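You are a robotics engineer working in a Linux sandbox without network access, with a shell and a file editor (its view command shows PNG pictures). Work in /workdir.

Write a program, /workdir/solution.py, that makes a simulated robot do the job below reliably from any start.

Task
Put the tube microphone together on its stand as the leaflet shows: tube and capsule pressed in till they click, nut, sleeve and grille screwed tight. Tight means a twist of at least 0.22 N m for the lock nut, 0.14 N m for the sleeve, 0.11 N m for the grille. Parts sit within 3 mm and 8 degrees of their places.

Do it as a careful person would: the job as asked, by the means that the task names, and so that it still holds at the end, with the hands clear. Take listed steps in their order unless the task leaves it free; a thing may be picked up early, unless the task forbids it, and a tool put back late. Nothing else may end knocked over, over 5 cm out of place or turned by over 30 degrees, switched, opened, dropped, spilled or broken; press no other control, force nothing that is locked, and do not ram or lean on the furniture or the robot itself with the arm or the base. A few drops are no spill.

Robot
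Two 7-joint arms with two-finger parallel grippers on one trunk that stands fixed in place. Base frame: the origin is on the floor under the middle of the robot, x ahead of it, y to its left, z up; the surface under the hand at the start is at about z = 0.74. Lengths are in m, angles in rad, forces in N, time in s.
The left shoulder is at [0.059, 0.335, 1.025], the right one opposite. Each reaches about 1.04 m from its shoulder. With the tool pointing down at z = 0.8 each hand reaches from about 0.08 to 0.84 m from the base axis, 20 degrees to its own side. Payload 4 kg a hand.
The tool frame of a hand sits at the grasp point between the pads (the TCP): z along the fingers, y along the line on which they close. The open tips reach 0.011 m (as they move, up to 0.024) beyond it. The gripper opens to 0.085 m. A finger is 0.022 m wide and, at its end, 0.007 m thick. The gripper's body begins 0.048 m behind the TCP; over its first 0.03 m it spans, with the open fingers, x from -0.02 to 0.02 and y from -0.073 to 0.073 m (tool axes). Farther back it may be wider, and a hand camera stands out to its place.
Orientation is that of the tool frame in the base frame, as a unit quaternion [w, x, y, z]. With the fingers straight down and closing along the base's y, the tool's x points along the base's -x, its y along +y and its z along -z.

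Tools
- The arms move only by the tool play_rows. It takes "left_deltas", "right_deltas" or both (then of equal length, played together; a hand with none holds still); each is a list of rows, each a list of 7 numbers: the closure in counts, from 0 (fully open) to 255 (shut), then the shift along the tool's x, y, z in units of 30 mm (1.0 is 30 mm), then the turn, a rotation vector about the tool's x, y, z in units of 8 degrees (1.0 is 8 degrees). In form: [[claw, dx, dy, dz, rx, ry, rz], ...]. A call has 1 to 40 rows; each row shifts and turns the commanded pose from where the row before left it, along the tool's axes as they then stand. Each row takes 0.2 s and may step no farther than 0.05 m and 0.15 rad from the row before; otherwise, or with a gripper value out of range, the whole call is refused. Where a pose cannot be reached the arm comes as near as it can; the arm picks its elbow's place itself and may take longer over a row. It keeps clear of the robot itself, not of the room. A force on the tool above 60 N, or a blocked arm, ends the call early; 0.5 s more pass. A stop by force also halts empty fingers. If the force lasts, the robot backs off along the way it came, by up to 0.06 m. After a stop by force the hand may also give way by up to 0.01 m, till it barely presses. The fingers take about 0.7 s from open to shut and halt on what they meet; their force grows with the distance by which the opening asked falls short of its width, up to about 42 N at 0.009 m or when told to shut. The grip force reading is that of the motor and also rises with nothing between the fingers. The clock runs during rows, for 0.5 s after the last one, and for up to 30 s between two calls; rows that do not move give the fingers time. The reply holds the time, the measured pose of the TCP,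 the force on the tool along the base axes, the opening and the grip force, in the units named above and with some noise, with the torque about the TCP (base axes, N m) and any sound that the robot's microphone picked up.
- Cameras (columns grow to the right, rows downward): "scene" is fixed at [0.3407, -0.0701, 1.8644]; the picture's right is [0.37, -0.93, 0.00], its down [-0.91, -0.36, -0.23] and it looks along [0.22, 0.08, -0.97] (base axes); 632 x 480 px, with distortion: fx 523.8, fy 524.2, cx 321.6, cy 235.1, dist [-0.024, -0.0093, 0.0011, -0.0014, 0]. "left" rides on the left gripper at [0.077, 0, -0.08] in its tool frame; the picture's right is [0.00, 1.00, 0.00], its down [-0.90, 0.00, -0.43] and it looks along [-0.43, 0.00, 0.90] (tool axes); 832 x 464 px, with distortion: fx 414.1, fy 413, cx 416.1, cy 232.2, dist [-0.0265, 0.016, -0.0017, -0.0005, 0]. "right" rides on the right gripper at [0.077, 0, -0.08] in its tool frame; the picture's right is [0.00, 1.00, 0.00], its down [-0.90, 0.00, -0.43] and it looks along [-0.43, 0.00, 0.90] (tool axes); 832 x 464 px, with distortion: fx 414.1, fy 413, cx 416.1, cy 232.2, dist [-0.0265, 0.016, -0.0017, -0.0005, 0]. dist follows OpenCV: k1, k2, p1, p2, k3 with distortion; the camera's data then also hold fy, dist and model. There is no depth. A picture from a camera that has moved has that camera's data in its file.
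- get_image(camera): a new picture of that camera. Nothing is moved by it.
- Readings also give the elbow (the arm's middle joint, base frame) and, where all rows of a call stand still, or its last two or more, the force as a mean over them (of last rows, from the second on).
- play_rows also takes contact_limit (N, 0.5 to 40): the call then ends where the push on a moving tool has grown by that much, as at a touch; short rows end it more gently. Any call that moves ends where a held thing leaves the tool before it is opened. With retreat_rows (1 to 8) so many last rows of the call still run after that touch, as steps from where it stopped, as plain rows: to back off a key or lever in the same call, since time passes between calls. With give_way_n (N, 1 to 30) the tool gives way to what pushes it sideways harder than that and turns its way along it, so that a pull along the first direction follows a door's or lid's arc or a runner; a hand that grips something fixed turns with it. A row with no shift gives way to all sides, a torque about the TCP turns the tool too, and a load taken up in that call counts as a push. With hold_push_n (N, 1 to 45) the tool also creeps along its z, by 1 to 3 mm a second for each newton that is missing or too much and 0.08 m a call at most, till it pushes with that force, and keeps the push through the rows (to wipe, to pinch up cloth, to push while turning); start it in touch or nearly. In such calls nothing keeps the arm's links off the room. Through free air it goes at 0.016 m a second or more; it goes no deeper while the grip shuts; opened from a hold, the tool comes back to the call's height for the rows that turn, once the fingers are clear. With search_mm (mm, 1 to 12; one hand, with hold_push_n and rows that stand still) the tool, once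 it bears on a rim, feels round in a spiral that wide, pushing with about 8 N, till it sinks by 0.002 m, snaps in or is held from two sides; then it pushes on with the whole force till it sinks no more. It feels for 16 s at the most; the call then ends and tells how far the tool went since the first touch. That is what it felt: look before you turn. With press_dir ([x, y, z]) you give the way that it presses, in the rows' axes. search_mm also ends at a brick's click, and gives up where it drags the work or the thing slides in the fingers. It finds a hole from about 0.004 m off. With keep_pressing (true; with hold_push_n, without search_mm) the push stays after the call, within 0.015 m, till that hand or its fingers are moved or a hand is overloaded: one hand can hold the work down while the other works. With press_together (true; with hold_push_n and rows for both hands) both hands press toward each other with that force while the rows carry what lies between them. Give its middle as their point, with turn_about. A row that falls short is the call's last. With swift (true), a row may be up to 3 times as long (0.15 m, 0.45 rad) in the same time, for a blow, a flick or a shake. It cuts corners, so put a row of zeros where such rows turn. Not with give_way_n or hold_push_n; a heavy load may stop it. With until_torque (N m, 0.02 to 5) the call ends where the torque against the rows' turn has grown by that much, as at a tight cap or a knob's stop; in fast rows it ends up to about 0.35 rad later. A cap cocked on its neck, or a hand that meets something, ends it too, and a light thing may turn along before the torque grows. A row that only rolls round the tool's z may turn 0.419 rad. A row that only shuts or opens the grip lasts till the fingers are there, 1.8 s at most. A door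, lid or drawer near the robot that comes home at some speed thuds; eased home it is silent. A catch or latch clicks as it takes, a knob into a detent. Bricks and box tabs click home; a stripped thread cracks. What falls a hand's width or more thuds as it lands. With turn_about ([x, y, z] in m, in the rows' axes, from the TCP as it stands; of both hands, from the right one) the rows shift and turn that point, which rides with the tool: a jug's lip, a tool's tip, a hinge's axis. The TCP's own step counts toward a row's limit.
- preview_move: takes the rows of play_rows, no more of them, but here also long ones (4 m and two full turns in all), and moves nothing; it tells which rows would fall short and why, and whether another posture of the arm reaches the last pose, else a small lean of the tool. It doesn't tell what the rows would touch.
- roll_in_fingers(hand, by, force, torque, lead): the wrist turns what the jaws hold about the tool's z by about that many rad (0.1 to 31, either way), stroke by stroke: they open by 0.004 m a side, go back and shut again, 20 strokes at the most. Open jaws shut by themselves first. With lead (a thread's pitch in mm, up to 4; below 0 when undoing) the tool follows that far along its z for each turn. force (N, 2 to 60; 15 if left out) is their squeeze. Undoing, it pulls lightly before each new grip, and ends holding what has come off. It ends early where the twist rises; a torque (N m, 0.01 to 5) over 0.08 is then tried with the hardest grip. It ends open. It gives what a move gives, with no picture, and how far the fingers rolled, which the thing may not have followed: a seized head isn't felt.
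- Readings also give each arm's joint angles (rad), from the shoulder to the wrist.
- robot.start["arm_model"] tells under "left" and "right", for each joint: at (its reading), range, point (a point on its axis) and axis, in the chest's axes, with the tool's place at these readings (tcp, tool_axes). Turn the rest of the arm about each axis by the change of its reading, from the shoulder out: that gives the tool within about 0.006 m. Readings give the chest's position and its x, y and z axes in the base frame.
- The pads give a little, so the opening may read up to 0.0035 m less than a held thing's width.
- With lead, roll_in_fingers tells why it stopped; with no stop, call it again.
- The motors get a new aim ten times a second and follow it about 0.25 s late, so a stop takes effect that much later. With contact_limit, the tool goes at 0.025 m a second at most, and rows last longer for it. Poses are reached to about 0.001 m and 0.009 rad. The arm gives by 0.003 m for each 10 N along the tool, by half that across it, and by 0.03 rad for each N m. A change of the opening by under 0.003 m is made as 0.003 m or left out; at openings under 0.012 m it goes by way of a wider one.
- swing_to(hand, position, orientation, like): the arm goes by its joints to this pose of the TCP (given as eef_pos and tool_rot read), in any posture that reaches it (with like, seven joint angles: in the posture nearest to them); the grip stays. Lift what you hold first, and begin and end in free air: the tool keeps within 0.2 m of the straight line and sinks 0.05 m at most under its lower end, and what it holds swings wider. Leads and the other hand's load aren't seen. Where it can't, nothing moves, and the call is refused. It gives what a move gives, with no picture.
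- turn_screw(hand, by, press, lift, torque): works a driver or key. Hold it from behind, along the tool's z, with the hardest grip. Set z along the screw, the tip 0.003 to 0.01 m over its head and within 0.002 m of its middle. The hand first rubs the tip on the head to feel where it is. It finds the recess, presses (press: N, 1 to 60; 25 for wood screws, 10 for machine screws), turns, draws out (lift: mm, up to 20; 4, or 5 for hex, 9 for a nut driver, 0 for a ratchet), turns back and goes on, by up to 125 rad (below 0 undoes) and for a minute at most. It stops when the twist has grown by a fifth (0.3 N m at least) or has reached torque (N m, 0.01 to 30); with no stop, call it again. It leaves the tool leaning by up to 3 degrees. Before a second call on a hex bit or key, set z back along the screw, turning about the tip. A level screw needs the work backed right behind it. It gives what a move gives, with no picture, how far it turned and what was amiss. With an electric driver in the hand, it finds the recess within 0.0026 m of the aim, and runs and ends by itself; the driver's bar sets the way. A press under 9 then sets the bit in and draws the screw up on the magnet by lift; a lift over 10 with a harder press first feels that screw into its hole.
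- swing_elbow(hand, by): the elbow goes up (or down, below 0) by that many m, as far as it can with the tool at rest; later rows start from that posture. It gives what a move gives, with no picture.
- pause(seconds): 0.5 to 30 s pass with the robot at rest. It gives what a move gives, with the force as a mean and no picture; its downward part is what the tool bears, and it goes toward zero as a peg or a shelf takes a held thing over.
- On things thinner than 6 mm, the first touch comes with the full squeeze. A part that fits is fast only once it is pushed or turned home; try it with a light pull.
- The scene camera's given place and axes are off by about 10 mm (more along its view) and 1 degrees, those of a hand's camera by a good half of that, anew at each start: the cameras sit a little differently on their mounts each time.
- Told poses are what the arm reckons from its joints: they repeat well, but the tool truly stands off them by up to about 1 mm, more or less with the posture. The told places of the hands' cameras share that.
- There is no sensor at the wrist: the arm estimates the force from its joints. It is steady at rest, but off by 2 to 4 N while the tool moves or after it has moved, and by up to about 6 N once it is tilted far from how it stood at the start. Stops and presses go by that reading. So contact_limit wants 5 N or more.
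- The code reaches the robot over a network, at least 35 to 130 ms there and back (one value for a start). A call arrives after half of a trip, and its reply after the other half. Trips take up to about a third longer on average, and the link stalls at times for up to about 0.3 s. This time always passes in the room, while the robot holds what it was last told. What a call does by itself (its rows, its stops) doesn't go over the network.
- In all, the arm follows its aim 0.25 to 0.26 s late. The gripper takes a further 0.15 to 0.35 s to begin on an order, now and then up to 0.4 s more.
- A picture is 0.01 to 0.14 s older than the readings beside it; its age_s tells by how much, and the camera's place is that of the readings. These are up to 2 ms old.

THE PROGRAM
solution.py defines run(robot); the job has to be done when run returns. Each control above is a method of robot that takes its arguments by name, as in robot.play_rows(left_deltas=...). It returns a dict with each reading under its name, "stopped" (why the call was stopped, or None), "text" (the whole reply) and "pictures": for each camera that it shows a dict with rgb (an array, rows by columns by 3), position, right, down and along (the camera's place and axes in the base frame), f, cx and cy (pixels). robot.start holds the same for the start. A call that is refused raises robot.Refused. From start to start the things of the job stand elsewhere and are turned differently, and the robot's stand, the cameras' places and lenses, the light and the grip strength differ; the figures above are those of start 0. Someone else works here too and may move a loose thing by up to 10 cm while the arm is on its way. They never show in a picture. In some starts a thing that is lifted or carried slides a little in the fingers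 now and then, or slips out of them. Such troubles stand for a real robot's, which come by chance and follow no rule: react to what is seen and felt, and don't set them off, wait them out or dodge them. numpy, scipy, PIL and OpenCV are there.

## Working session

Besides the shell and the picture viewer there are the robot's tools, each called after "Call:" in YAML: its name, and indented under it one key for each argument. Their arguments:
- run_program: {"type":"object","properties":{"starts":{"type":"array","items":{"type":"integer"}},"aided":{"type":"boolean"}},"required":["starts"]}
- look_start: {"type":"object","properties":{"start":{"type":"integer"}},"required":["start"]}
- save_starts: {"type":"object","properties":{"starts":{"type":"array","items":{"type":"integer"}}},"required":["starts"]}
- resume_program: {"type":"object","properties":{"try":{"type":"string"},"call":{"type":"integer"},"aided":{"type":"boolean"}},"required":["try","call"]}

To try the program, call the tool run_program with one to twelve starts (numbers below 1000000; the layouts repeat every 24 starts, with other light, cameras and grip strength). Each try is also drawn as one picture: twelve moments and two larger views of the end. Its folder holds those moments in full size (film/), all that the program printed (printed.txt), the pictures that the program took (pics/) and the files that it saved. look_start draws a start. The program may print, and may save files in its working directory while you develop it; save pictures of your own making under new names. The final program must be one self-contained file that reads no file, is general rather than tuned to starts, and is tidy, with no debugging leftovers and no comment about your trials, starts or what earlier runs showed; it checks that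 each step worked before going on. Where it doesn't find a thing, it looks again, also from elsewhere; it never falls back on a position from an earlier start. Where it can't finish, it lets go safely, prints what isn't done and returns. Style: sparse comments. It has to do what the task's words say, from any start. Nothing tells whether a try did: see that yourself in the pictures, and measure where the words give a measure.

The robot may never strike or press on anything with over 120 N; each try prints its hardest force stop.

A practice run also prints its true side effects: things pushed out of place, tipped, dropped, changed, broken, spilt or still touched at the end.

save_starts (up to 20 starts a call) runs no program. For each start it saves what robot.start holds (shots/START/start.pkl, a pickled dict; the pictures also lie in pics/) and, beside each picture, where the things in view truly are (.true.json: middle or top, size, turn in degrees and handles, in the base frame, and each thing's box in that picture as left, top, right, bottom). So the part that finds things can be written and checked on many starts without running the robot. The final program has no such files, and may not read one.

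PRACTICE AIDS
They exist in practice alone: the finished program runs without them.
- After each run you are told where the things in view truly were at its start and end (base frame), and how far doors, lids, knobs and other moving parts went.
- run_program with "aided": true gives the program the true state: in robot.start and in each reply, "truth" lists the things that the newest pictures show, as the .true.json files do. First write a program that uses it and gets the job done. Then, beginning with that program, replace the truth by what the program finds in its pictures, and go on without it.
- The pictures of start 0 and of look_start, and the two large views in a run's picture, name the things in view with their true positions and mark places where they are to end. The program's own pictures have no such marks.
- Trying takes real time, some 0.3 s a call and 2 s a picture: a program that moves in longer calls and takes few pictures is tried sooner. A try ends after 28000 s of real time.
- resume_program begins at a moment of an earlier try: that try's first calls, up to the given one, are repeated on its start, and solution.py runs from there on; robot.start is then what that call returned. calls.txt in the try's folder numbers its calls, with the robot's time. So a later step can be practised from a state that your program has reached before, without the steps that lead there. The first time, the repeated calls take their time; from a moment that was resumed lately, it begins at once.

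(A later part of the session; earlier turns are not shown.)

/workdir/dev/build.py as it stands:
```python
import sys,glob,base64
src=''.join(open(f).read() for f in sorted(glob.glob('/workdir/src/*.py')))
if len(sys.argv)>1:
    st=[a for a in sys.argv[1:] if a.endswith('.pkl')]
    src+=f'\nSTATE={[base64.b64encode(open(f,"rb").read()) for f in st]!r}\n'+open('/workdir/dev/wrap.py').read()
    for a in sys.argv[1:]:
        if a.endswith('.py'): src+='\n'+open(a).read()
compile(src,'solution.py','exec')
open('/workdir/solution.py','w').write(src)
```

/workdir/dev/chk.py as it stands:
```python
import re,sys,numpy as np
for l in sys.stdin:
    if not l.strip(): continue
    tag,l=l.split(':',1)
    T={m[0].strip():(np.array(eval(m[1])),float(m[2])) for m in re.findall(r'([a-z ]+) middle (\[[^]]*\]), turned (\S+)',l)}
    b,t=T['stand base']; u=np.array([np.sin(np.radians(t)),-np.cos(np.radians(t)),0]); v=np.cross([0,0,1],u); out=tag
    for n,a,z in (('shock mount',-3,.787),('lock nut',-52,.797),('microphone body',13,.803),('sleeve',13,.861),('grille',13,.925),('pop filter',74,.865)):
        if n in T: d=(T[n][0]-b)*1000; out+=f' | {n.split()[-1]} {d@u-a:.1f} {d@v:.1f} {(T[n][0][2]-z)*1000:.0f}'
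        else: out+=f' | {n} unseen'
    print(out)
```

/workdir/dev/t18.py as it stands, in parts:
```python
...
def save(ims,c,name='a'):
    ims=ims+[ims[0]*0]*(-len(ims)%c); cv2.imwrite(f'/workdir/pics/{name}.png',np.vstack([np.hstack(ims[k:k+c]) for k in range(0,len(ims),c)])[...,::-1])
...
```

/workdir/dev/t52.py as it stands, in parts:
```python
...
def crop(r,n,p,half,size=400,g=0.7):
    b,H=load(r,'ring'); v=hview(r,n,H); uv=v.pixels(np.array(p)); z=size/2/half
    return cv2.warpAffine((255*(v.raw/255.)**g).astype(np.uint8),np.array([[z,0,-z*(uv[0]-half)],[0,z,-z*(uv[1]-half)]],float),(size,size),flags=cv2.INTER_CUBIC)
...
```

```bash
cd /workdir; cat src/30_vision.py
```

```text
# ---------------------------------------------------------------- seeing

def lookup(image, uv):
    uv = np.asarray(uv, np.float32)
    flat = uv.reshape(-1, 2)
    padded = np.zeros(((len(flat) // 1000 + 1) * 1000, 2), np.float32)
    padded[:len(flat)] = flat
    values = cv2.remap(image, padded.reshape(-1, 1000, 2), None, cv2.INTER_LINEAR)
    return values.reshape(len(padded), -1)[:len(flat)].reshape(uv.shape[:-1] + image.shape[2:])


def blur(image, sigma):
    return cv2.GaussianBlur(image, (0, 0), sigma)


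def gradients(image):
    gx, gy = (cv2.Sobel(image, cv2.CV_32F, k, 1 - k, scale=1 / 8) for k in (1, 0))
    return (gx * gx).mean(2), (gy * gy).mean(2), (gx * gy).mean(2)


def doubled(normal):
    return np.c_[normal[:, 0] ** 2 - normal[:, 1] ** 2, 2 * normal[:, 0] * normal[:, 1]]


def ramp(value, low, high):
    return np.clip((value - low) / (high - low), 0, 1)


def paints(rgb, table):
    """How much each pixel looks like each of the colours, going by its ratio to the table's."""
    ratio = np.log((rgb + 4) / (table + 4))
    light, red, yellow = ratio.mean(2), ratio[..., 0] - ratio[..., 1], ratio[..., 1] - ratio[..., 2]
    plain = ramp(np.abs(red), 0.2, 0.12) * ramp(yellow, 0.3, 0.15)
    cool, glare = ramp(red + 2 * yellow, -0.06, -0.13), ramp(light, 0.3, 0.45)
    maps = {
        BLACK: plain * ramp(light, -0.45, -0.7),
        GREY: plain * np.maximum(ramp(light, -0.35, -0.6), cool) * ramp(light, -1.7, -1.3),
        BRASS: np.maximum(ramp(yellow, 0.25, 0.45) * ramp(red, 0.45, 0.3), glare * 0.7),
        TEAL: ramp(red, -0.15, -0.28),
        RED: ramp(red, 0.3, 0.45),
        WOOD: ramp(np.abs(red - 0.21), 0.12, 0.07) * ramp(np.abs(yellow - 0.22), 0.16, 0.1) * ramp(light, -1, -0.7),
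        PALE: np.maximum(plain * cool * ramp(light, -0.9, -0.6), glare),
    }
    maps[MIRROR], maps[BARE] = maps[PALE], 1 - maps[PALE]
    return [(255 * maps[colour]).astype(np.uint8) for colour in sorted(maps)]


class View:
    """A picture with its camera's pose and maps of its sharp edges and its colours."""

    def __init__(self, picture, mount=np.eye(4), blockers=Solids(), table=None):
        axes = np.array([picture["right"], picture["down"], picture["along"]]).T
        self.told = frame(picture["position"], turn(turn_of(axes)))
        self.tool, self.mount, self.blockers, self.table = self.told @ inv(CAMERA), mount, blockers, table
        self.focal = np.array([picture["f"], picture.get("fy", picture["f"])])
        self.centre = np.array([picture["cx"], picture["cy"]])
        self.lens = np.array(picture.get("dist", np.zeros(5)), float)
        self.rgb = blur(picture["rgb"].astype(np.float32), 0.7)
        self.size = np.array(self.rgb.shape[1::-1])
        xx, yy, xy = gradients(self.rgb)
        broad = gradients(blur(self.rgb, 2.5))
        self.noise = max(float(np.median(np.sqrt(xx + yy))), 0.3)
        sharp = np.maximum(np.sqrt(xx + yy) - np.sqrt(broad[0] + broad[1]), 0)
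        self.edgy = sharp ** 2 / (sharp ** 2 + (2 * self.noise + 0.6) ** 2)
        # Edge directions as doubled angles, so that light-dark and dark-light count alike.
        self.field = np.dstack([xx - yy, 2 * xy]) * (self.edgy / (xx + yy + 1e-6))[..., None]
        self.sigma, self.soft, self.paints = None, None, None

    @property
    def pose(self):
        return self.told @ self.mount

    def soft_field(self, sigma):
        if sigma != self.sigma:
            soft = blur(self.field, sigma) * np.hypot(1, sigma / 1.2).astype(np.float32)
            self.sigma, self.soft = sigma, soft / np.maximum(np.hypot(soft[..., :1], soft[..., 1:]), 1)
        return self.soft

    def table_colour(self):
        points = table_points(0.02, TABLE)
        return np.median(lookup(self.rgb, self.pixels(points[self.visible(points, Solids(), Solids())])), 0)

    def looks_like(self, colour, points):
        self.paints = self.paints or paints(self.rgb, self.table)
        return lookup(self.paints[colour], self.pixels(points)) / np.float32(255)

    def pixels(self, points):
        q = apply(inv(self.pose), points)
        a, b = (q[..., k] / np.maximum(q[..., 2], 1e-3) for k in (0, 1))
        k1, k2, p1, p2 = self.lens[:4]
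        rr = np.minimum(a * a + b * b, 2)
        gain = 1 + k1 * rr + k2 * rr * rr
        return np.stack([a * gain + 2 * p1 * a * b + p2 * (rr + 2 * a * a),
                         b * gain + p1 * (rr + 2 * b * b) + 2 * p2 * a * b], -1) * self.focal + self.centre

    def inside(self, uv, border=4):
        return ((uv > border) & (uv < self.size - border)).all(-1)

    def visible(self, points, own, others, margin=-0.2 * MM):
        eye = self.pose[:3, 3]
        keep = np.flatnonzero(self.inside(self.pixels(points)))
        for solids, grow in ((own, -0.4 * MM), (self.blockers, 1.0 * MM), (others, margin)):
            keep = keep[~solids.hide(points[keep], eye, grow)]
        return keep

    def outline(self, shape, pose, others=Solids()):
        """Visible edge points of a shape: place, pixel, normal in the picture and pixels moved per metre."""
        eye = apply(inv(pose), self.pose[:3, 3])
        sight = unit(shape.edges[:, :3] - eye)
        across = np.cross(shape.edges[:, 3:], sight)
        grazed = np.abs((unit(shape.skin[:, :3] - eye) * shape.skin[:, 3:]).sum(1)) < 0.055
        rows = np.vstack([np.c_[shape.edges[:, :3], unit(across)][norm(across) > 0.15], shape.skin[grazed]])
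        points = apply(pose, rows[:, :3])
        keep = self.visible(points, shape.solids.at(pose), others)
        keep = keep[np.argsort(keep * 0.618 % 1)]
        uv, cell = self.pixels(points[keep]), max(shape.step * MM * self.focal[0] / norm(eye), 1.5)
        once = np.unique(np.round(uv / cell) @ (1, 4096), return_index=True)[1]  # edges that coincide count once
        keep, uv = keep[once], uv[once]
        points, normal = points[keep], rows[keep, 3:] @ pose[:3, :3].T
        slope = np.stack([self.pixels(points + 1e-5 * axis) - uv for axis in (X, Y, Z)], 1) / 1e-5
        run = np.einsum("ni,nik->nk", np.cross(normal, points - self.pose[:3, 3]), slope)
        return points, uv, unit(run[:, ::-1] * [1, -1]), slope

    def nearest_edges(self, uv, normal, reach):
        """Signed distance in pixels to the likeliest edge along each normal, and how much it counts."""
        steps = np.arange(-np.ceil(reach * 2) - 3, np.ceil(reach * 2) + 4) / 2
        line = uv[:, None] + steps[:, None] * normal[:, None]
        side = normal[:, None, ::-1] * [1, -1]
        profile = sum(lookup(self.rgb, line + k * side) for k in (-1, 0, 1)) / 3
        rise = np.sqrt(((profile[:, 2:] - profile[:, :-2]) ** 2).mean(2))
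        before, here, after = rise[:, :-2], rise[:, 1:-1], rise[:, 2:]
        where = steps[2:-2] + 0.25 * (before - after) / np.minimum(before - 2 * here + after, -1e-6)
        agree = np.maximum((lookup(self.field, line[:, 2:-2]) * doubled(normal)[:, None]).sum(2), 0) ** 2
        agree *= (here >= before) & (here > after)
        best = (agree * np.sqrt(here) * np.exp(-(steps[2:-2] / reach) ** 2)).argmax(1)
        rows = np.arange(len(uv))
        return np.clip(where[rows, best], -reach - 1, reach + 1), agree[rows, best]


def edge_terms(view, shape, pose, others, reach):
    """Edge misfits of a shape in a view, their weights, the points, and how a point's shift changes its misfit."""
    points, uv, normal, slope = view.outline(shape, pose, others)
    misfit, weight = view.nearest_edges(uv, normal, reach)
    weight = weight / (1 + (misfit / (0.6 * reach)) ** 2) ** 2
    return misfit, weight, points, np.einsum("nik,nk->ni", slope, normal)


def levers(points, pull, about):
    """Change of each misfit for a shift along, and a turn about, the axes of a frame."""
    return np.c_[pull @ about[:3, :3], np.cross(points - about[:3, 3], pull) @ about[:3, :3]]


def refine(shape, pose, views, spread, about=None, others=Solids(), reaches=(3, 2, 2, 1.5, 1.5)):
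    """Fits a pose to the edges. spread tells how far it may be off along and about the axes of a frame."""
    about = frame(pose[:3, 3]) if about is None else about
    spread = np.asarray(spread, float)
    first, step, support = inv(about) @ pose, np.zeros(6), 0.0
    for reach in reaches:
        terms = [edge_terms(view, shape, pose, others, reach) for view in views]
        misfit, weight, points, pull = (np.concatenate(column) for column in zip(*terms))
        lever = levers(points, pull, about @ frame(step[:3] * spread[:3])) * spread
        step += np.linalg.solve((lever.T * weight) @ lever + np.eye(6), (lever.T * weight) @ misfit - step)
        pose = about @ nudge(step * spread) @ first
        support = weight.sum() / (len(weight) + 10) / shape.contrast
    return pose, support


def grid(reach, step, axes=(X, Y)):
    line = np.arange(-round(reach / step), round(reach / step) + 1) * step
    return np.array(list(itertools.product(line, repeat=len(axes)))) @ np.array(axes)


def sample(count, most):
    """At most so many evenly spread indices, and how many each stands for."""
    return np.linspace(0, count - 1, min(most, count)).astype(int), max(count / most, 1)


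def edge_scores(view, shape, pose, shifts, others, sigma, most=160):
    """For each shift of the pose, how well the picture's edges agree with the shape's, summed; and their count."""
    points, _, normal, _ = view.outline(shape, pose, others)
    pick, share = sample(len(points), most)
    found = lookup(view.soft_field(sigma), view.pixels(points[pick] + shifts[:, None]))
    return np.einsum("snk,nk->s", found, doubled(normal[pick])) * share, len(points)


def peaks(shape, poses, views, shifts, others=Solids(), sigma=1.5, most=160, count=3):
    """The best few of the poses with their shifts, each some way from the others, and their scores."""
    scores = []
    for pose in poses:
        sums, counts = zip(*(edge_scores(view, shape, pose, shifts, others, sigma, most) for view in views))
        scores.append(sum(sums) / (sum(counts) + 10))
    scores, found = np.array(scores), []
    marks = (shape.edges if len(shape.edges) else shape.skin)[:, :3]
    marks = marks[sample(len(marks), 8)[0]]
    marks = np.array([apply(pose, marks) for pose in poses])[:, None] + shifts[:, None]
    while len(found) < count and scores.max() > -1:
        k, j = np.unravel_index(scores.argmax(), scores.shape)
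        found.append((shifted(poses[k], shifts[j]), scores[k, j]))
        scores[norm(marks - marks[k, j]).max(-1) < 2.1 * MM] = -1
    return found


def seek(*arguments, **options):
    return peaks(*arguments, **options, count=1)[0]


def turned_about(pose, point, angles):
    return [frame(point) @ spin(Z, angle) @ frame(-point) @ pose for angle in angles]


def unblocked(view):
    view = copy.copy(view)
    view.blockers = Solids()
    return view


def find_fingers(views):
    """Roughly how a hand's camera sits, from where its views have the open fingers against the table."""
    fingers, shifts = pads(OPEN), grid(28 * MM, 2 * MM, (Z,))[:, None] + grid(16 * MM, MM)
    scores = np.zeros(shifts.shape[:2])
    for view, (k, layer) in itertools.product(map(unblocked, views), enumerate(shifts)):
        trial = view, fingers, view.tool, -layer @ view.pose[:3, :3].T, Solids()
        scores[k] += edge_scores(*trial, 3)[0] * colour_scores(*trial)[0]
    return views[0].mount @ frame(shifts.reshape(-1, 3)[scores.argmax()])


def calibrate(views, base, mount):
    """How a hand's camera truly sits, from its views of the open fingers and of the stand base.

    Each view may be a little off by itself, as the arm's told poses are.
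    Also gives the base's pose, and how well it fits in all the views and in the last.
    """
    shape, fingers, errors = SHAPES["base"], pads(OPEN), np.zeros((len(views), 6))
    views, bare = [copy.copy(view) for view in views], [unblocked(view) for view in views]
    for view in views:
        view.mount = mount
    base = seek(shape, [base], views, grid(0.036, 0.002), sigma=4)[0]
    turns = turned_about(base, apply(base, X * DISC * MM), np.arange(120) * 3 * DEG)
    base = seek(shape, turns, views, grid(0.002, 0.002), sigma=3, most=600)[0]
    spread = np.r_[0.02, 0.02, 0.001, 2e-4, 2e-4, 0.2, np.repeat([0.008, 0.012] + [4e-4, 6e-4] * len(views), 3)]
    for reach in (8, 8, 6, 4, 3, 2, 2, 1.5, 1.5, 1.5):
        level = np.r_[0, 0, TABLE - base[2, 3], np.cross(base[:3, 2], Z)[:2], 0]
        right = np.r_[level, -mount[:3, 3], -turn_of(mount[:3, :3]), -errors.ravel()] / spread
        normal, supports = np.eye(len(spread)), []
        for k, (view, open_view) in enumerate(zip(views, bare)):
            view.mount, open_view.mount = mount @ nudge(errors[k]), mount
            for seen, thing, pose in ((open_view, fingers, view.tool), (view, shape, base)):
                misfit, weight, points, pull = edge_terms(seen, thing, pose, Solids(), reach)
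                lever = np.zeros((len(misfit), 2 + len(views), 6))
                lever[:, 1] = -levers(points, pull, seen.pose)
                if thing is shape:
                    lever[:, 0], lever[:, 2 + k] = levers(points, pull, frame(base[:3, 3])), lever[:, 1]
                    supports.append((weight.sum(), len(weight) + 3))
                else:
                    weight = weight / len(views)
                lever = lever.reshape(-1, len(spread)) * spread
                normal, right = normal + (lever.T * weight) @ lever, right + (lever.T * weight) @ misfit
        step = (np.linalg.solve(normal, right) * spread).reshape(-1, 6)
        base = frame(base[:3, 3] + step[0, :3], turn(step[0, 3:]) @ base[:3, :3])
        mount, errors = mount @ nudge(step[1]), errors + step[2:]
    agreeing, count = np.transpose(supports)
    return mount, base, agreeing.sum() / count.sum(), agreeing[-1] / count[-1]
```

```bash
cd /workdir; python3 dev/build.py; cp solution.py dev/final_c.py; wc solution.py; grep -nE "open\(|pickle|truth|import " solution.py
```

```text
  2480  15652 128422 solution.py
2:import collections
3:import contextlib
4:import copy
5:import itertools
7:import cv2
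8:import numpy as np
9:from scipy.spatial.transform import Rotation
```

Call:
run_program:
  starts: [728,729,730,731,732,733]

```text
start 728: the program ran to its end; ended at 1051 s after 345 calls; force stops 0; side effects: none; picture: runs/047_start728/film.png
truly, at the start (base frame, m): stand base middle [0.525, 0.227, 0.768], turned 90.0 degrees; rubber ring middle [0.738, 0.437, 0.745], turned -31.0 degrees; shock mount middle [0.704, 0.307, 0.751], turned 12.0 degrees; microphone body middle [0.683, 0.171, 0.763], turned 122.0 degrees; pop filter middle [0.79, -0.153, 0.851], turned -86.0 degrees; lock nut middle [0.679, 0.467, 0.749], turned -72.0 degrees; vacuum tube middle [0.503, -0.086, 0.75], turned -117.0 degrees; sleeve middle [0.625, 0.056, 0.763], turned 79.0 degrees; capsule middle [0.527, 0.039, 0.752], turned -178.0 degrees; grille middle [0.68, -0.051, 0.763], turned -42.0 degrees; parts holder middle [0.72, -0.157, 0.752], turned -86.0 degrees
truly, at the end (base frame, m): stand base middle [0.526, 0.227, 0.768], turned 90.0 degrees; shock mount middle [0.523, 0.227, 0.787], turned 89.0 degrees; microphone body middle [0.54, 0.227, 0.803], turned 89.0 degrees; pop filter middle [0.6, 0.227, 0.865], turned -90.0 degrees; lock nut middle [0.474, 0.227, 0.797], turned -45.0 degrees; sleeve middle [0.54, 0.227, 0.861], turned -136.0 degrees; grille middle [0.54, 0.227, 0.925], turned -99.0 degrees
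The microphone is assembled.

start 729: the program ran to its end; ended at 1091 s after 344 calls; force stops 0; side effects: none; picture: runs/047_start729/film.png
truly, at the start (base frame, m): stand base middle [0.53, 0.069, 0.768], turned -93.0 degrees; rubber ring middle [0.521, 0.306, 0.745], turned 41.0 degrees; shock mount middle [0.707, 0.312, 0.751], turned -88.0 degrees; microphone body middle [0.39, 0.305, 0.763], turned -170.0 degrees; pop filter middle [0.823, -0.186, 0.851], turned -93.0 degrees; lock nut middle [0.515, 0.245, 0.749], turned 96.0 degrees; vacuum tube middle [0.678, -0.076, 0.75], turned -69.0 degrees; sleeve middle [0.699, 0.088, 0.763], turned -159.0 degrees; capsule middle [0.589, -0.274, 0.752], turned 149.0 degrees; grille middle [0.523, -0.124, 0.763], turned 101.0 degrees
truly, at the end (base frame, m): stand base middle [0.474, 0.068, 0.768], turned -94.0 degrees; shock mount middle [0.477, 0.068, 0.787], turned -93.0 degrees; microphone body middle [0.462, 0.069, 0.803], turned 77.0 degrees; pop filter middle [0.401, 0.073, 0.865], turned -94.0 degrees; lock nut middle [0.526, 0.065, 0.797], turned 29.0 degrees; sleeve middle [0.462, 0.069, 0.861], turned -92.0 degrees; grille middle [0.462, 0.069, 0.925], turned -77.0 degrees
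The microphone is assembled.

start 730: the program ran to its end; ended at 1236 s after 418 calls; force stops 0; side effects: none; picture: runs/047_start730/film.png
truly, at the start (base frame, m): stand base middle [0.647, 0.102, 0.768], turned -92.0 degrees; rubber ring middle [0.487, 0.388, 0.745], turned -2.0 degrees; shock mount middle [0.43, 0.043, 0.751], turned -108.0 degrees; microphone body middle [0.659, 0.449, 0.763], turned -85.0 degrees; pop filter middle [0.664, -0.189, 0.851], turned -91.0 degrees; lock nut middle [0.641, 0.308, 0.749], turned -84.0 degrees; vacuum tube middle [0.597, -0.278, 0.75], turned 79.0 degrees; sleeve middle [0.686, -0.06, 0.763], turned 82.0 degrees; capsule middle [0.594, -0.074, 0.752], turned -41.0 degrees; grille middle [0.46, -0.1, 0.763], turned 175.0 degrees; parts holder middle [0.594, -0.187, 0.752], turned -91.0 degrees
truly, at the end (base frame, m): stand base middle [0.648, 0.101, 0.768], turned -92.0 degrees; shock mount middle [0.65, 0.101, 0.787], turned -92.0 degrees; microphone body middle [0.635, 0.102, 0.803], turned -151.0 degrees; pop filter middle [0.574, 0.104, 0.865], turned -92.0 degrees; lock nut middle [0.7, 0.1, 0.797], turned -99.0 degrees; sleeve middle [0.635, 0.102, 0.861], turned 128.0 degrees; grille middle [0.635, 0.102, 0.925], turned 70.0 degrees
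ring: it is not where it was; trying again
capsule: the left arm was stopped: stopped (left hand): the held thing left the tool; the commanded pose is now the measured one; trying again
The microphone is assembled.

start 731: the program ran to its end; ended at 1151 s after 395 calls; force stops 0; side effects: none; picture: runs/047_start731/film.png
truly, at the start (base frame, m): stand base middle [0.614, 0.109, 0.768], turned -92.0 degrees; rubber ring middle [0.763, 0.346, 0.745], turned 19.0 degrees; shock mount middle [0.646, 0.281, 0.751], turned -96.0 degrees; microphone body middle [0.463, 0.404, 0.763], turned -78.0 degrees; pop filter middle [0.669, -0.179, 0.851], turned -67.0 degrees; lock nut middle [0.55, 0.406, 0.749], turned 157.0 degrees; vacuum tube middle [0.471, 0.03, 0.75], turned 139.0 degrees; sleeve middle [0.729, -0.077, 0.763], turned 109.0 degrees; capsule middle [0.486, -0.239, 0.752], turned 48.0 degrees; grille middle [0.611, -0.044, 0.763], turned 42.0 degrees; parts holder middle [0.604, -0.206, 0.752], turned -67.0 degrees
truly, at the end (base frame, m): stand base middle [0.615, 0.109, 0.768], turned -92.0 degrees; shock mount middle [0.617, 0.109, 0.787], turned -92.0 degrees; microphone body middle [0.603, 0.11, 0.803], turned -154.0 degrees; pop filter middle [0.542, 0.11, 0.865], turned -92.0 degrees; lock nut middle [0.667, 0.108, 0.797], turned 77.0 degrees; sleeve middle [0.603, 0.11, 0.861], turned -136.0 degrees; grille middle [0.602, 0.11, 0.925], turned -116.0 degrees
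The microphone is assembled.

start 732: the program ran to its end; ended at 1233 s after 448 calls; force stops 0; side effects: none; picture: runs/047_start732/film.png
truly, at the start (base frame, m): stand base middle [0.695, 0.112, 0.768], turned -96.0 degrees; rubber ring middle [0.716, -0.079, 0.745], turned 5.0 degrees; shock mount middle [0.727, 0.296, 0.751], turned -80.0 degrees; microphone body middle [0.827, 0.406, 0.763], turned -142.0 degrees; pop filter middle [0.725, -0.182, 0.851], turned -99.0 degrees; lock nut middle [0.532, 0.261, 0.749], turned -104.0 degrees; vacuum tube middle [0.545, 0.13, 0.75], turned 177.0 degrees; sleeve middle [0.836, -0.188, 0.763], turned 100.0 degrees; capsule middle [0.642, -0.26, 0.752], turned 81.0 degrees; grille middle [0.506, -0.022, 0.763], turned 84.0 degrees; parts holder middle [0.656, -0.171, 0.752], turned -99.0 degrees
truly, at the end (base frame, m): stand base middle [0.695, 0.111, 0.768], turned -96.0 degrees; shock mount middle [0.698, 0.111, 0.787], turned -96.0 degrees; microphone body middle [0.683, 0.113, 0.803], turned 3.0 degrees; pop filter middle [0.622, 0.119, 0.865], turned -96.0 degrees; lock nut middle [0.747, 0.106, 0.797], turned 19.0 degrees; sleeve middle [0.683, 0.113, 0.861], turned 112.0 degrees; grille middle [0.683, 0.113, 0.925], turned -142.0 degrees
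body: the left arm was stopped: stopped (left hand): the held thing left the tool; the commanded pose is now the measured one; trying again
The microphone is assembled.

start 733: the program ran to its end; ended at 1236 s after 463 calls; force stops 0; side effects: none; picture: runs/047_start733/film.png
truly, at the start (base frame, m): stand base middle [0.685, 0.095, 0.768], turned -90.0 degrees; rubber ring middle [0.665, 0.276, 0.745], turned 35.0 degrees; shock mount middle [0.672, 0.437, 0.751], turned -171.0 degrees; microphone body middle [0.505, 0.341, 0.763], turned 93.0 degrees; pop filter middle [0.775, -0.25, 0.851], turned -114.0 degrees; lock nut middle [0.753, 0.229, 0.749], turned 79.0 degrees; vacuum tube middle [0.551, -0.022, 0.75], turned 113.0 degrees; sleeve middle [0.676, -0.093, 0.763], turned -129.0 degrees; capsule middle [0.54, -0.177, 0.752], turned -32.0 degrees; grille middle [0.557, 0.23, 0.763], turned 150.0 degrees; parts holder middle [0.711, -0.221, 0.752], turned -114.0 degrees
truly, at the end (base frame, m): stand base middle [0.686, 0.095, 0.768], turned -90.0 degrees; shock mount middle [0.688, 0.094, 0.787], turned -90.0 degrees; microphone body middle [0.673, 0.094, 0.803], turned 41.0 degrees; pop filter middle [0.612, 0.095, 0.865], turned -90.0 degrees; sleeve middle [0.673, 0.094, 0.861], turned 146.0 degrees; grille middle [0.673, 0.094, 0.925], turned 179.0 degrees
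capsule: it does not go home; trying again
the capsule is pressed fully home, but no click was heard
The microphone is assembled.
```

```bash
cd /workdir; python3 dev/chk.py <<'E'
728: stand base middle [0.526, 0.227, 0.768], turned 90.0 degrees; shock mount middle [0.523, 0.227, 0.787], turned 89.0 degrees; microphone body middle [0.54, 0.227, 0.803], turned 89.0 degrees; pop filter middle [0.6, 0.227, 0.865], turned -90.0 degrees; lock nut middle [0.474, 0.227, 0.797], turned -45.0 degrees; sleeve middle [0.54, 0.227, 0.861], turned -136.0 degrees; grille middle [0.54, 0.227, 0.925], turned -99.0 degrees
729: stand base middle [0.474, 0.068, 0.768], turned -94.0 degrees; shock mount middle [0.477, 0.068, 0.787], turned -93.0 degrees; microphone body middle [0.462, 0.069, 0.803], turned 77.0 degrees; pop filter middle [0.401, 0.073, 0.865], turned -94.0 degrees; lock nut middle [0.526, 0.065, 0.797], turned 29.0 degrees; sleeve middle [0.462, 0.069, 0.861], turned -92.0 degrees; grille middle [0.462, 0.069, 0.925], turned -77.0 degrees
730: stand base middle [0.648, 0.101, 0.768], turned -92.0 degrees; shock mount middle [0.65, 0.101, 0.787], turned -92.0 degrees; microphone body middle [0.635, 0.102, 0.803], turned -151.0 degrees; pop filter middle [0.574, 0.104, 0.865], turned -92.0 degrees; lock nut middle [0.7, 0.1, 0.797], turned -99.0 degrees; sleeve middle [0.635, 0.102, 0.861], turned 128.0 degrees; grille middle [0.635, 0.102, 0.925], turned 70.0 degrees
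731: stand base middle [0.615, 0.109, 0.768], turned -92.0 degrees; shock mount middle [0.617, 0.109, 0.787], turned -92.0 degrees; microphone body middle [0.603, 0.11, 0.803], turned -154.0 degrees; pop filter middle [0.542, 0.11, 0.865], turned -92.0 degrees; lock nut middle [0.667, 0.108, 0.797], turned 77.0 degrees; sleeve middle [0.603, 0.11, 0.861], turned -136.0 degrees; grille middle [0.602, 0.11, 0.925], turned -116.0 degrees
732: stand base middle [0.695, 0.111, 0.768], turned -96.0 degrees; shock mount middle [0.698, 0.111, 0.787], turned -96.0 degrees; microphone body middle [0.683, 0.113, 0.803], turned 3.0 degrees; pop filter middle [0.622, 0.119, 0.865], turned -96.0 degrees; lock nut middle [0.747, 0.106, 0.797], turned 19.0 degrees; sleeve middle [0.683, 0.113, 0.861], turned 112.0 degrees; grille middle [0.683, 0.113, 0.925], turned -142.0 degrees
733: stand base middle [0.686, 0.095, 0.768], turned -90.0 degrees; shock mount middle [0.688, 0.094, 0.787], turned -90.0 degrees; microphone body middle [0.673, 0.094, 0.803], turned 41.0 degrees; pop filter middle [0.612, 0.095, 0.865], turned -90.0 degrees; sleeve middle [0.673, 0.094, 0.861], turned 146.0 degrees; grille middle [0.673, 0.094, 0.925], turned 179.0 degrees
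E
head -5 runs/047_start733/calls.txt; sed -n 270,375p runs/047_start733/calls.txt | cut -c1-220; ls runs/047_start733/pics | grep png | tr '\n' ' '
```

```text
728 | mount -0.0 -0.0 0 | nut -0.0 -0.0 0 | body 1.0 0.0 0 | sleeve 1.0 0.0 0 | grille 1.0 0.0 0 | filter -0.0 0.0 0
729 | mount 0.0 -0.2 0 | nut -0.1 -0.6 0 | body -1.0 -0.2 0 | sleeve -1.0 -0.2 0 | grille -1.0 -0.2 0 | filter -0.8 0.1 0
730 | mount 1.0 -0.1 0 | nut -0.0 -0.8 0 | body 0.0 -0.5 0 | sleeve 0.0 -0.5 0 | grille 0.0 -0.5 0 | filter 0.1 -0.4 0
731 | mount 1.0 -0.1 0 | nut -0.0 -0.8 0 | body -1.0 -0.6 0 | sleeve -1.0 -0.6 0 | grille 0.0 -0.5 0 | filter -1.0 1.5 0
732 | mount 0.0 -0.3 0 | nut -0.2 -0.5 0 | body -0.9 -0.7 0 | sleeve -0.9 -0.7 0 | grille -0.9 -0.7 0 | filter -0.6 -0.3 0
733 | mount 1.0 1.0 0 | lock nut unseen | body 0.0 1.0 0 | sleeve 0.0 1.0 0 | grille 0.0 1.0 0 | filter 0.0 -0.0 0
1 2.7 s swing_to
2 18.0 s swing_to
3 19.5 s swing_to
4 19.5 s get_image
5 22.5 s swing_to
270 788.9 s get_image
271 791.1 s swing_to
272 791.3 s get_image
273 793.5 s play_rows
274 793.5 s get_image
275 795.0 s play_rows
276 795.8 s play_rows
277 798.7 s play_rows
278 803.0 s play_rows
279 804.2 s play_rows
280 805.4 s play_rows
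281 808.0 s play_rows
282 808.0 s get_image
283 810.0 s swing_to
284 811.5 s swing_to
285 812.9 s swing_to
286 814.6 s swing_to
287 814.6 s get_image
288 816.8 s play_rows
289 819.1 s play_rows
290 819.9 s play_rows
291 822.3 s play_rows
292 827.6 s play_rows
293 830.8 s play_rows
294 833.9 s play_rows
295 834.6 s play_rows
296 837.1 s play_rows
297 838.5 s play_rows
298 838.5 s get_image
299 841.5 s play_rows
300 845.3 s play_rows
301 849.1 s swing_to
302 849.2 s get_image
303 855.6 s play_rows
304 855.7 s get_image
305 858.8 s play_rows
306 859.5 s play_rows
307 860.3 s play_rows
308 861.6 s play_rows
309 864.2 s play_rows
310 867.9 s swing_to
311 875.5 s swing_to
312 875.5 s get_image
313 883.6 s play_rows
314 885.1 s play_rows
315 888.6 s play_rows
316 890.0 s play_rows
317 891.1 s swing_to
318 891.1 s get_image
319 894.3 s play_rows
320 894.3 s get_image
321 897.4 s play_rows
322 898.2 s play_rows
323 899.0 s play_rows
324 901.1 s play_rows
325 903.7 s play_rows
326 903.8 s get_image
327 908.7 s swing_to
328 913.2 s swing_to
329 913.2 s get_image
330 916.1 s swing_to
331 916.2 s get_image
332 918.4 s play_rows
333 919.1 s play_rows
334 919.2 s get_image
335 920.7 s play_rows
336 923.6 s play_rows
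337 928.0 s play_rows
338 929.1 s play_rows
339 930.3 s play_rows
340 933.0 s play_rows
341 933.1 s get_image
342 935.0 s swing_to
343 937.9 s swing_to
344 938.9 s swing_to
345 939.0 s get_image
346 941.3 s play_rows
347 943.5 s play_rows
348 945.9 s play_rows
349 951.1 s play_rows
350 954.3 s play_rows
351 957.3 s play_rows
352 958.1 s play_rows
353 960.6 s play_rows
354 962.0 s play_rows
355 962.0 s get_image
356 963.5 s play_rows
357 969.8 s swing_to
358 970.9 s swing_to
359 971.0 s get_image
360 975.7 s play_rows
361 975.8 s get_image
362 978.1 s play_rows
363 978.9 s play_rows
364 979.6 s play_rows
365 980.4 s play_rows
366 981.2 s play_rows
367 981.9 s play_rows
368 983.3 s play_rows
369 985.9 s play_rows
370 986.0 s get_image
371 989.1 s swing_to
372 991.3 s swing_to
373 992.3 s swing_to
374 992.3 s get_image
375 995.1 s swing_to
000_left.png 000_right.png 000_scene.png 005_left.png 007_left.png 012_left.png 018_right.png 020_right.png 023_right.png 026_right.png 029_right.png 032_right.png 037_left.png 040_left.png 042_left.png 046_left.png 048_left.png 056_left.png 059_left.png 062_left.png 068_left.png 072_left.png 075_left.png 083_left.png 085_left.png 087_left.png 094_left.png 097_left.png 099_left.png 105_left.png 107_left.png 109_left.png 115_left.png 118_left.png 189_left.png 193_left.png 195_left.png 200_left.png 202_left.png 204_left.png 211_left.png 214_left.png 216_left.png 220_left.png 222_left.png 226_left.png 229_left.png 231_left.png 233_left.png 242_left.png 248_right.png 251_right.png 255_right.png 258_right.png 260_right.png 262_right.png 267_right.png 274_left.png 295_left.png 300_left.png 302_left.png 307_left.png 309_left.png 311_left.png 313_left.png 321_left.png 326_left.png 338_left.png 342_left.png 344_left.png 353_left.png 359_left.png 361_left.png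 367_left.png 371_left.png 373_left.png 376_left.png 384_left.png 388_left.png 398_left.png 402_left.png 405_left.png 414_left.png 418_left.png 420_left.png 425_left.png 431_left.png 438_left.png 462_left.png 466_left.png 471_left.png 477_right.png 479_right.png 484_right.png 486_right.png 488_right.png 495_right.png 503_right.png 507_right.png 
```

View /workdir/runs/047_start733/film.png

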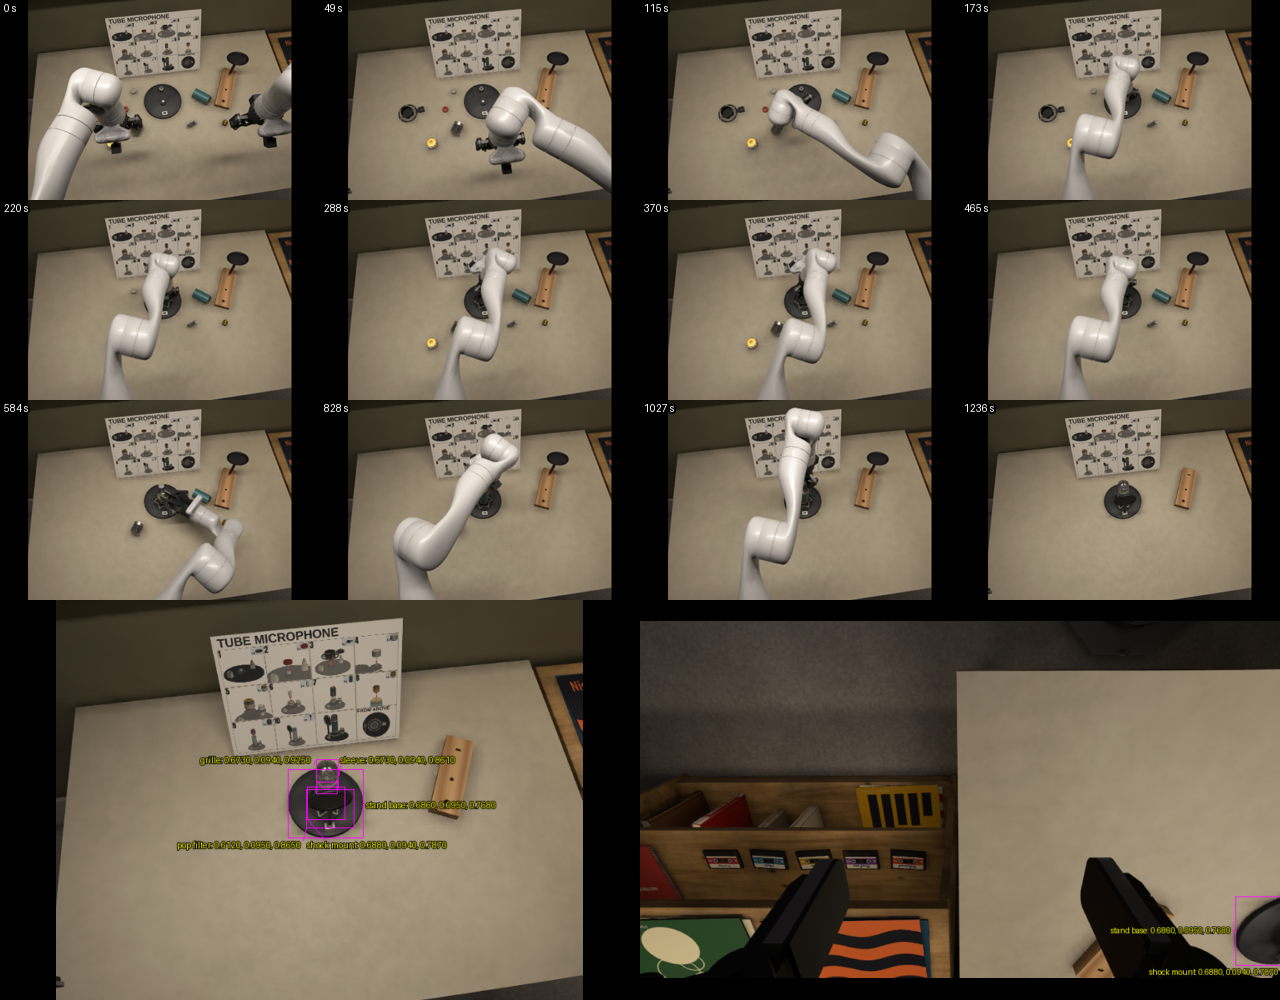

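```bash
cd /workdir; python3 - <<'E'
from PIL import Image, ImageDraw
import numpy as np, json
d='runs/047_start733/pics/'
N=[295,300,302,307,309,311,313,321,326,338,342,344,353,359,361,367,371,373,376,384,388,398,402,405]
ims=[]
for n in N:
    im=Image.open(f'{d}{n:03d}_left.png').convert('RGB').crop((216,64,616,464))
    im=Image.fromarray((255*(np.array(im)/255.)**0.6).astype(np.uint8)).resize((330,330))
    ImageDraw.Draw(im).text((4,4),str(n),fill=(255,255,0)); ims.append(np.array(im))
Image.fromarray(np.vstack([np.hstack(ims[k:k+6]) for k in range(0,24,6)])).save('pics/a.png')
E
cat runs/047_start733/pics/326_left.json; sed -n 110,185p runs/047_start733/calls.txt | tr '\n' ';'; sed -n 235,270p runs/047_start733/calls.txt | tr '\n' ';'
```

```text
{"position": [0.7184, 0.1215, 1.095], "right": [0.5027, -0.8645, 0.0025], "down": [-0.8411, -0.4885, 0.2322], "along": [-0.1995, -0.1188, -0.9726], "f": 414.1, "cx": 416.1, "cy": 232.2, "fy": 413.0, "dist": [-0.0265, 0.016, -0.0017, -0.0005, 0], "model": "radial", "age_s": 0.044}110 307.4 s play_rows;111 308.2 s play_rows;112 317.1 s play_rows;113 326.2 s play_rows;114 327.0 s play_rows;115 327.8 s play_rows;116 336.7 s play_rows;117 337.7 s play_rows;118 338.5 s play_rows;119 339.2 s play_rows;120 348.2 s play_rows;121 349.0 s play_rows;122 349.8 s play_rows;123 350.5 s play_rows;124 359.5 s play_rows;125 360.2 s play_rows;126 361.0 s play_rows;127 369.9 s play_rows;128 370.7 s play_rows;129 371.5 s play_rows;130 380.6 s play_rows;131 381.4 s play_rows;132 382.1 s play_rows;133 391.1 s play_rows;134 391.9 s play_rows;135 400.9 s play_rows;136 401.6 s play_rows;137 410.4 s play_rows;138 411.1 s play_rows;139 412.1 s play_rows;140 421.5 s play_rows;141 430.5 s play_rows;142 431.3 s play_rows;143 441.7 s play_rows;144 442.4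 s play_rows;145 451.6 s play_rows;146 452.4 s play_rows;147 453.2 s play_rows;148 458.3 s play_rows;149 465.0 s play_rows;150 466.2 s play_rows;151 468.1 s play_rows;152 468.9 s play_rows;153 469.6 s play_rows;154 472.8 s play_rows;155 474.0 s play_rows;156 474.7 s play_rows;157 480.5 s play_rows;158 483.8 s play_rows;159 483.9 s get_image;160 486.3 s play_rows;161 490.0 s swing_to;162 490.0 s get_image;163 492.8 s play_rows;164 492.8 s get_image;165 495.9 s play_rows;166 497.1 s play_rows;167 499.8 s play_rows;168 502.4 s swing_to;169 502.5 s get_image;170 504.7 s swing_to;171 504.8 s get_image;172 507.1 s play_rows;173 507.1 s get_image;174 508.9 s play_rows;175 509.7 s play_rows;176 514.4 s play_rows;177 515.5 s play_rows;178 518.1 s play_rows;179 518.2 s get_image;180 522.2 s swing_to;181 523.4 s play_rows;182 523.4 s get_image;183 535.6 s swing_to;184 535.7 s get_image;185 539.2 s play_rows;235 654.4 s swing_to;236 656.7 s swing_to;237 661.3 s swing_to;238 661.4 s get_image;239 664.5 s play_rows;240 682.7 s play_rows;241 700.8 s play_rows;242 702.3 s play_rows;243 703.1 s play_rows;244 721.2 s play_rows;245 735.2 s play_rows;246 740.1 s play_rows;247 741.3 s play_rows;248 742.3 s play_rows;249 743.1 s play_rows;250 746.8 s play_rows;251 748.0 s play_rows;252 749.1 s play_rows;253 749.9 s play_rows;254 750.6 s play_rows;255 755.8 s play_rows;256 758.5 s play_rows;257 758.6 s get_image;258 760.8 s play_rows;259 761.9 s swing_to;260 767.2 s swing_to;261 770.4 s swing_to;262 770.5 s get_image;263 774.4 s play_rows;264 774.5 s get_image;265 777.0 s play_rows;266 778.3 s play_rows;267 781.7 s play_rows;268 781.8 s get_image;269 788.8 s swing_to;270 788.9 s get_image;
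```

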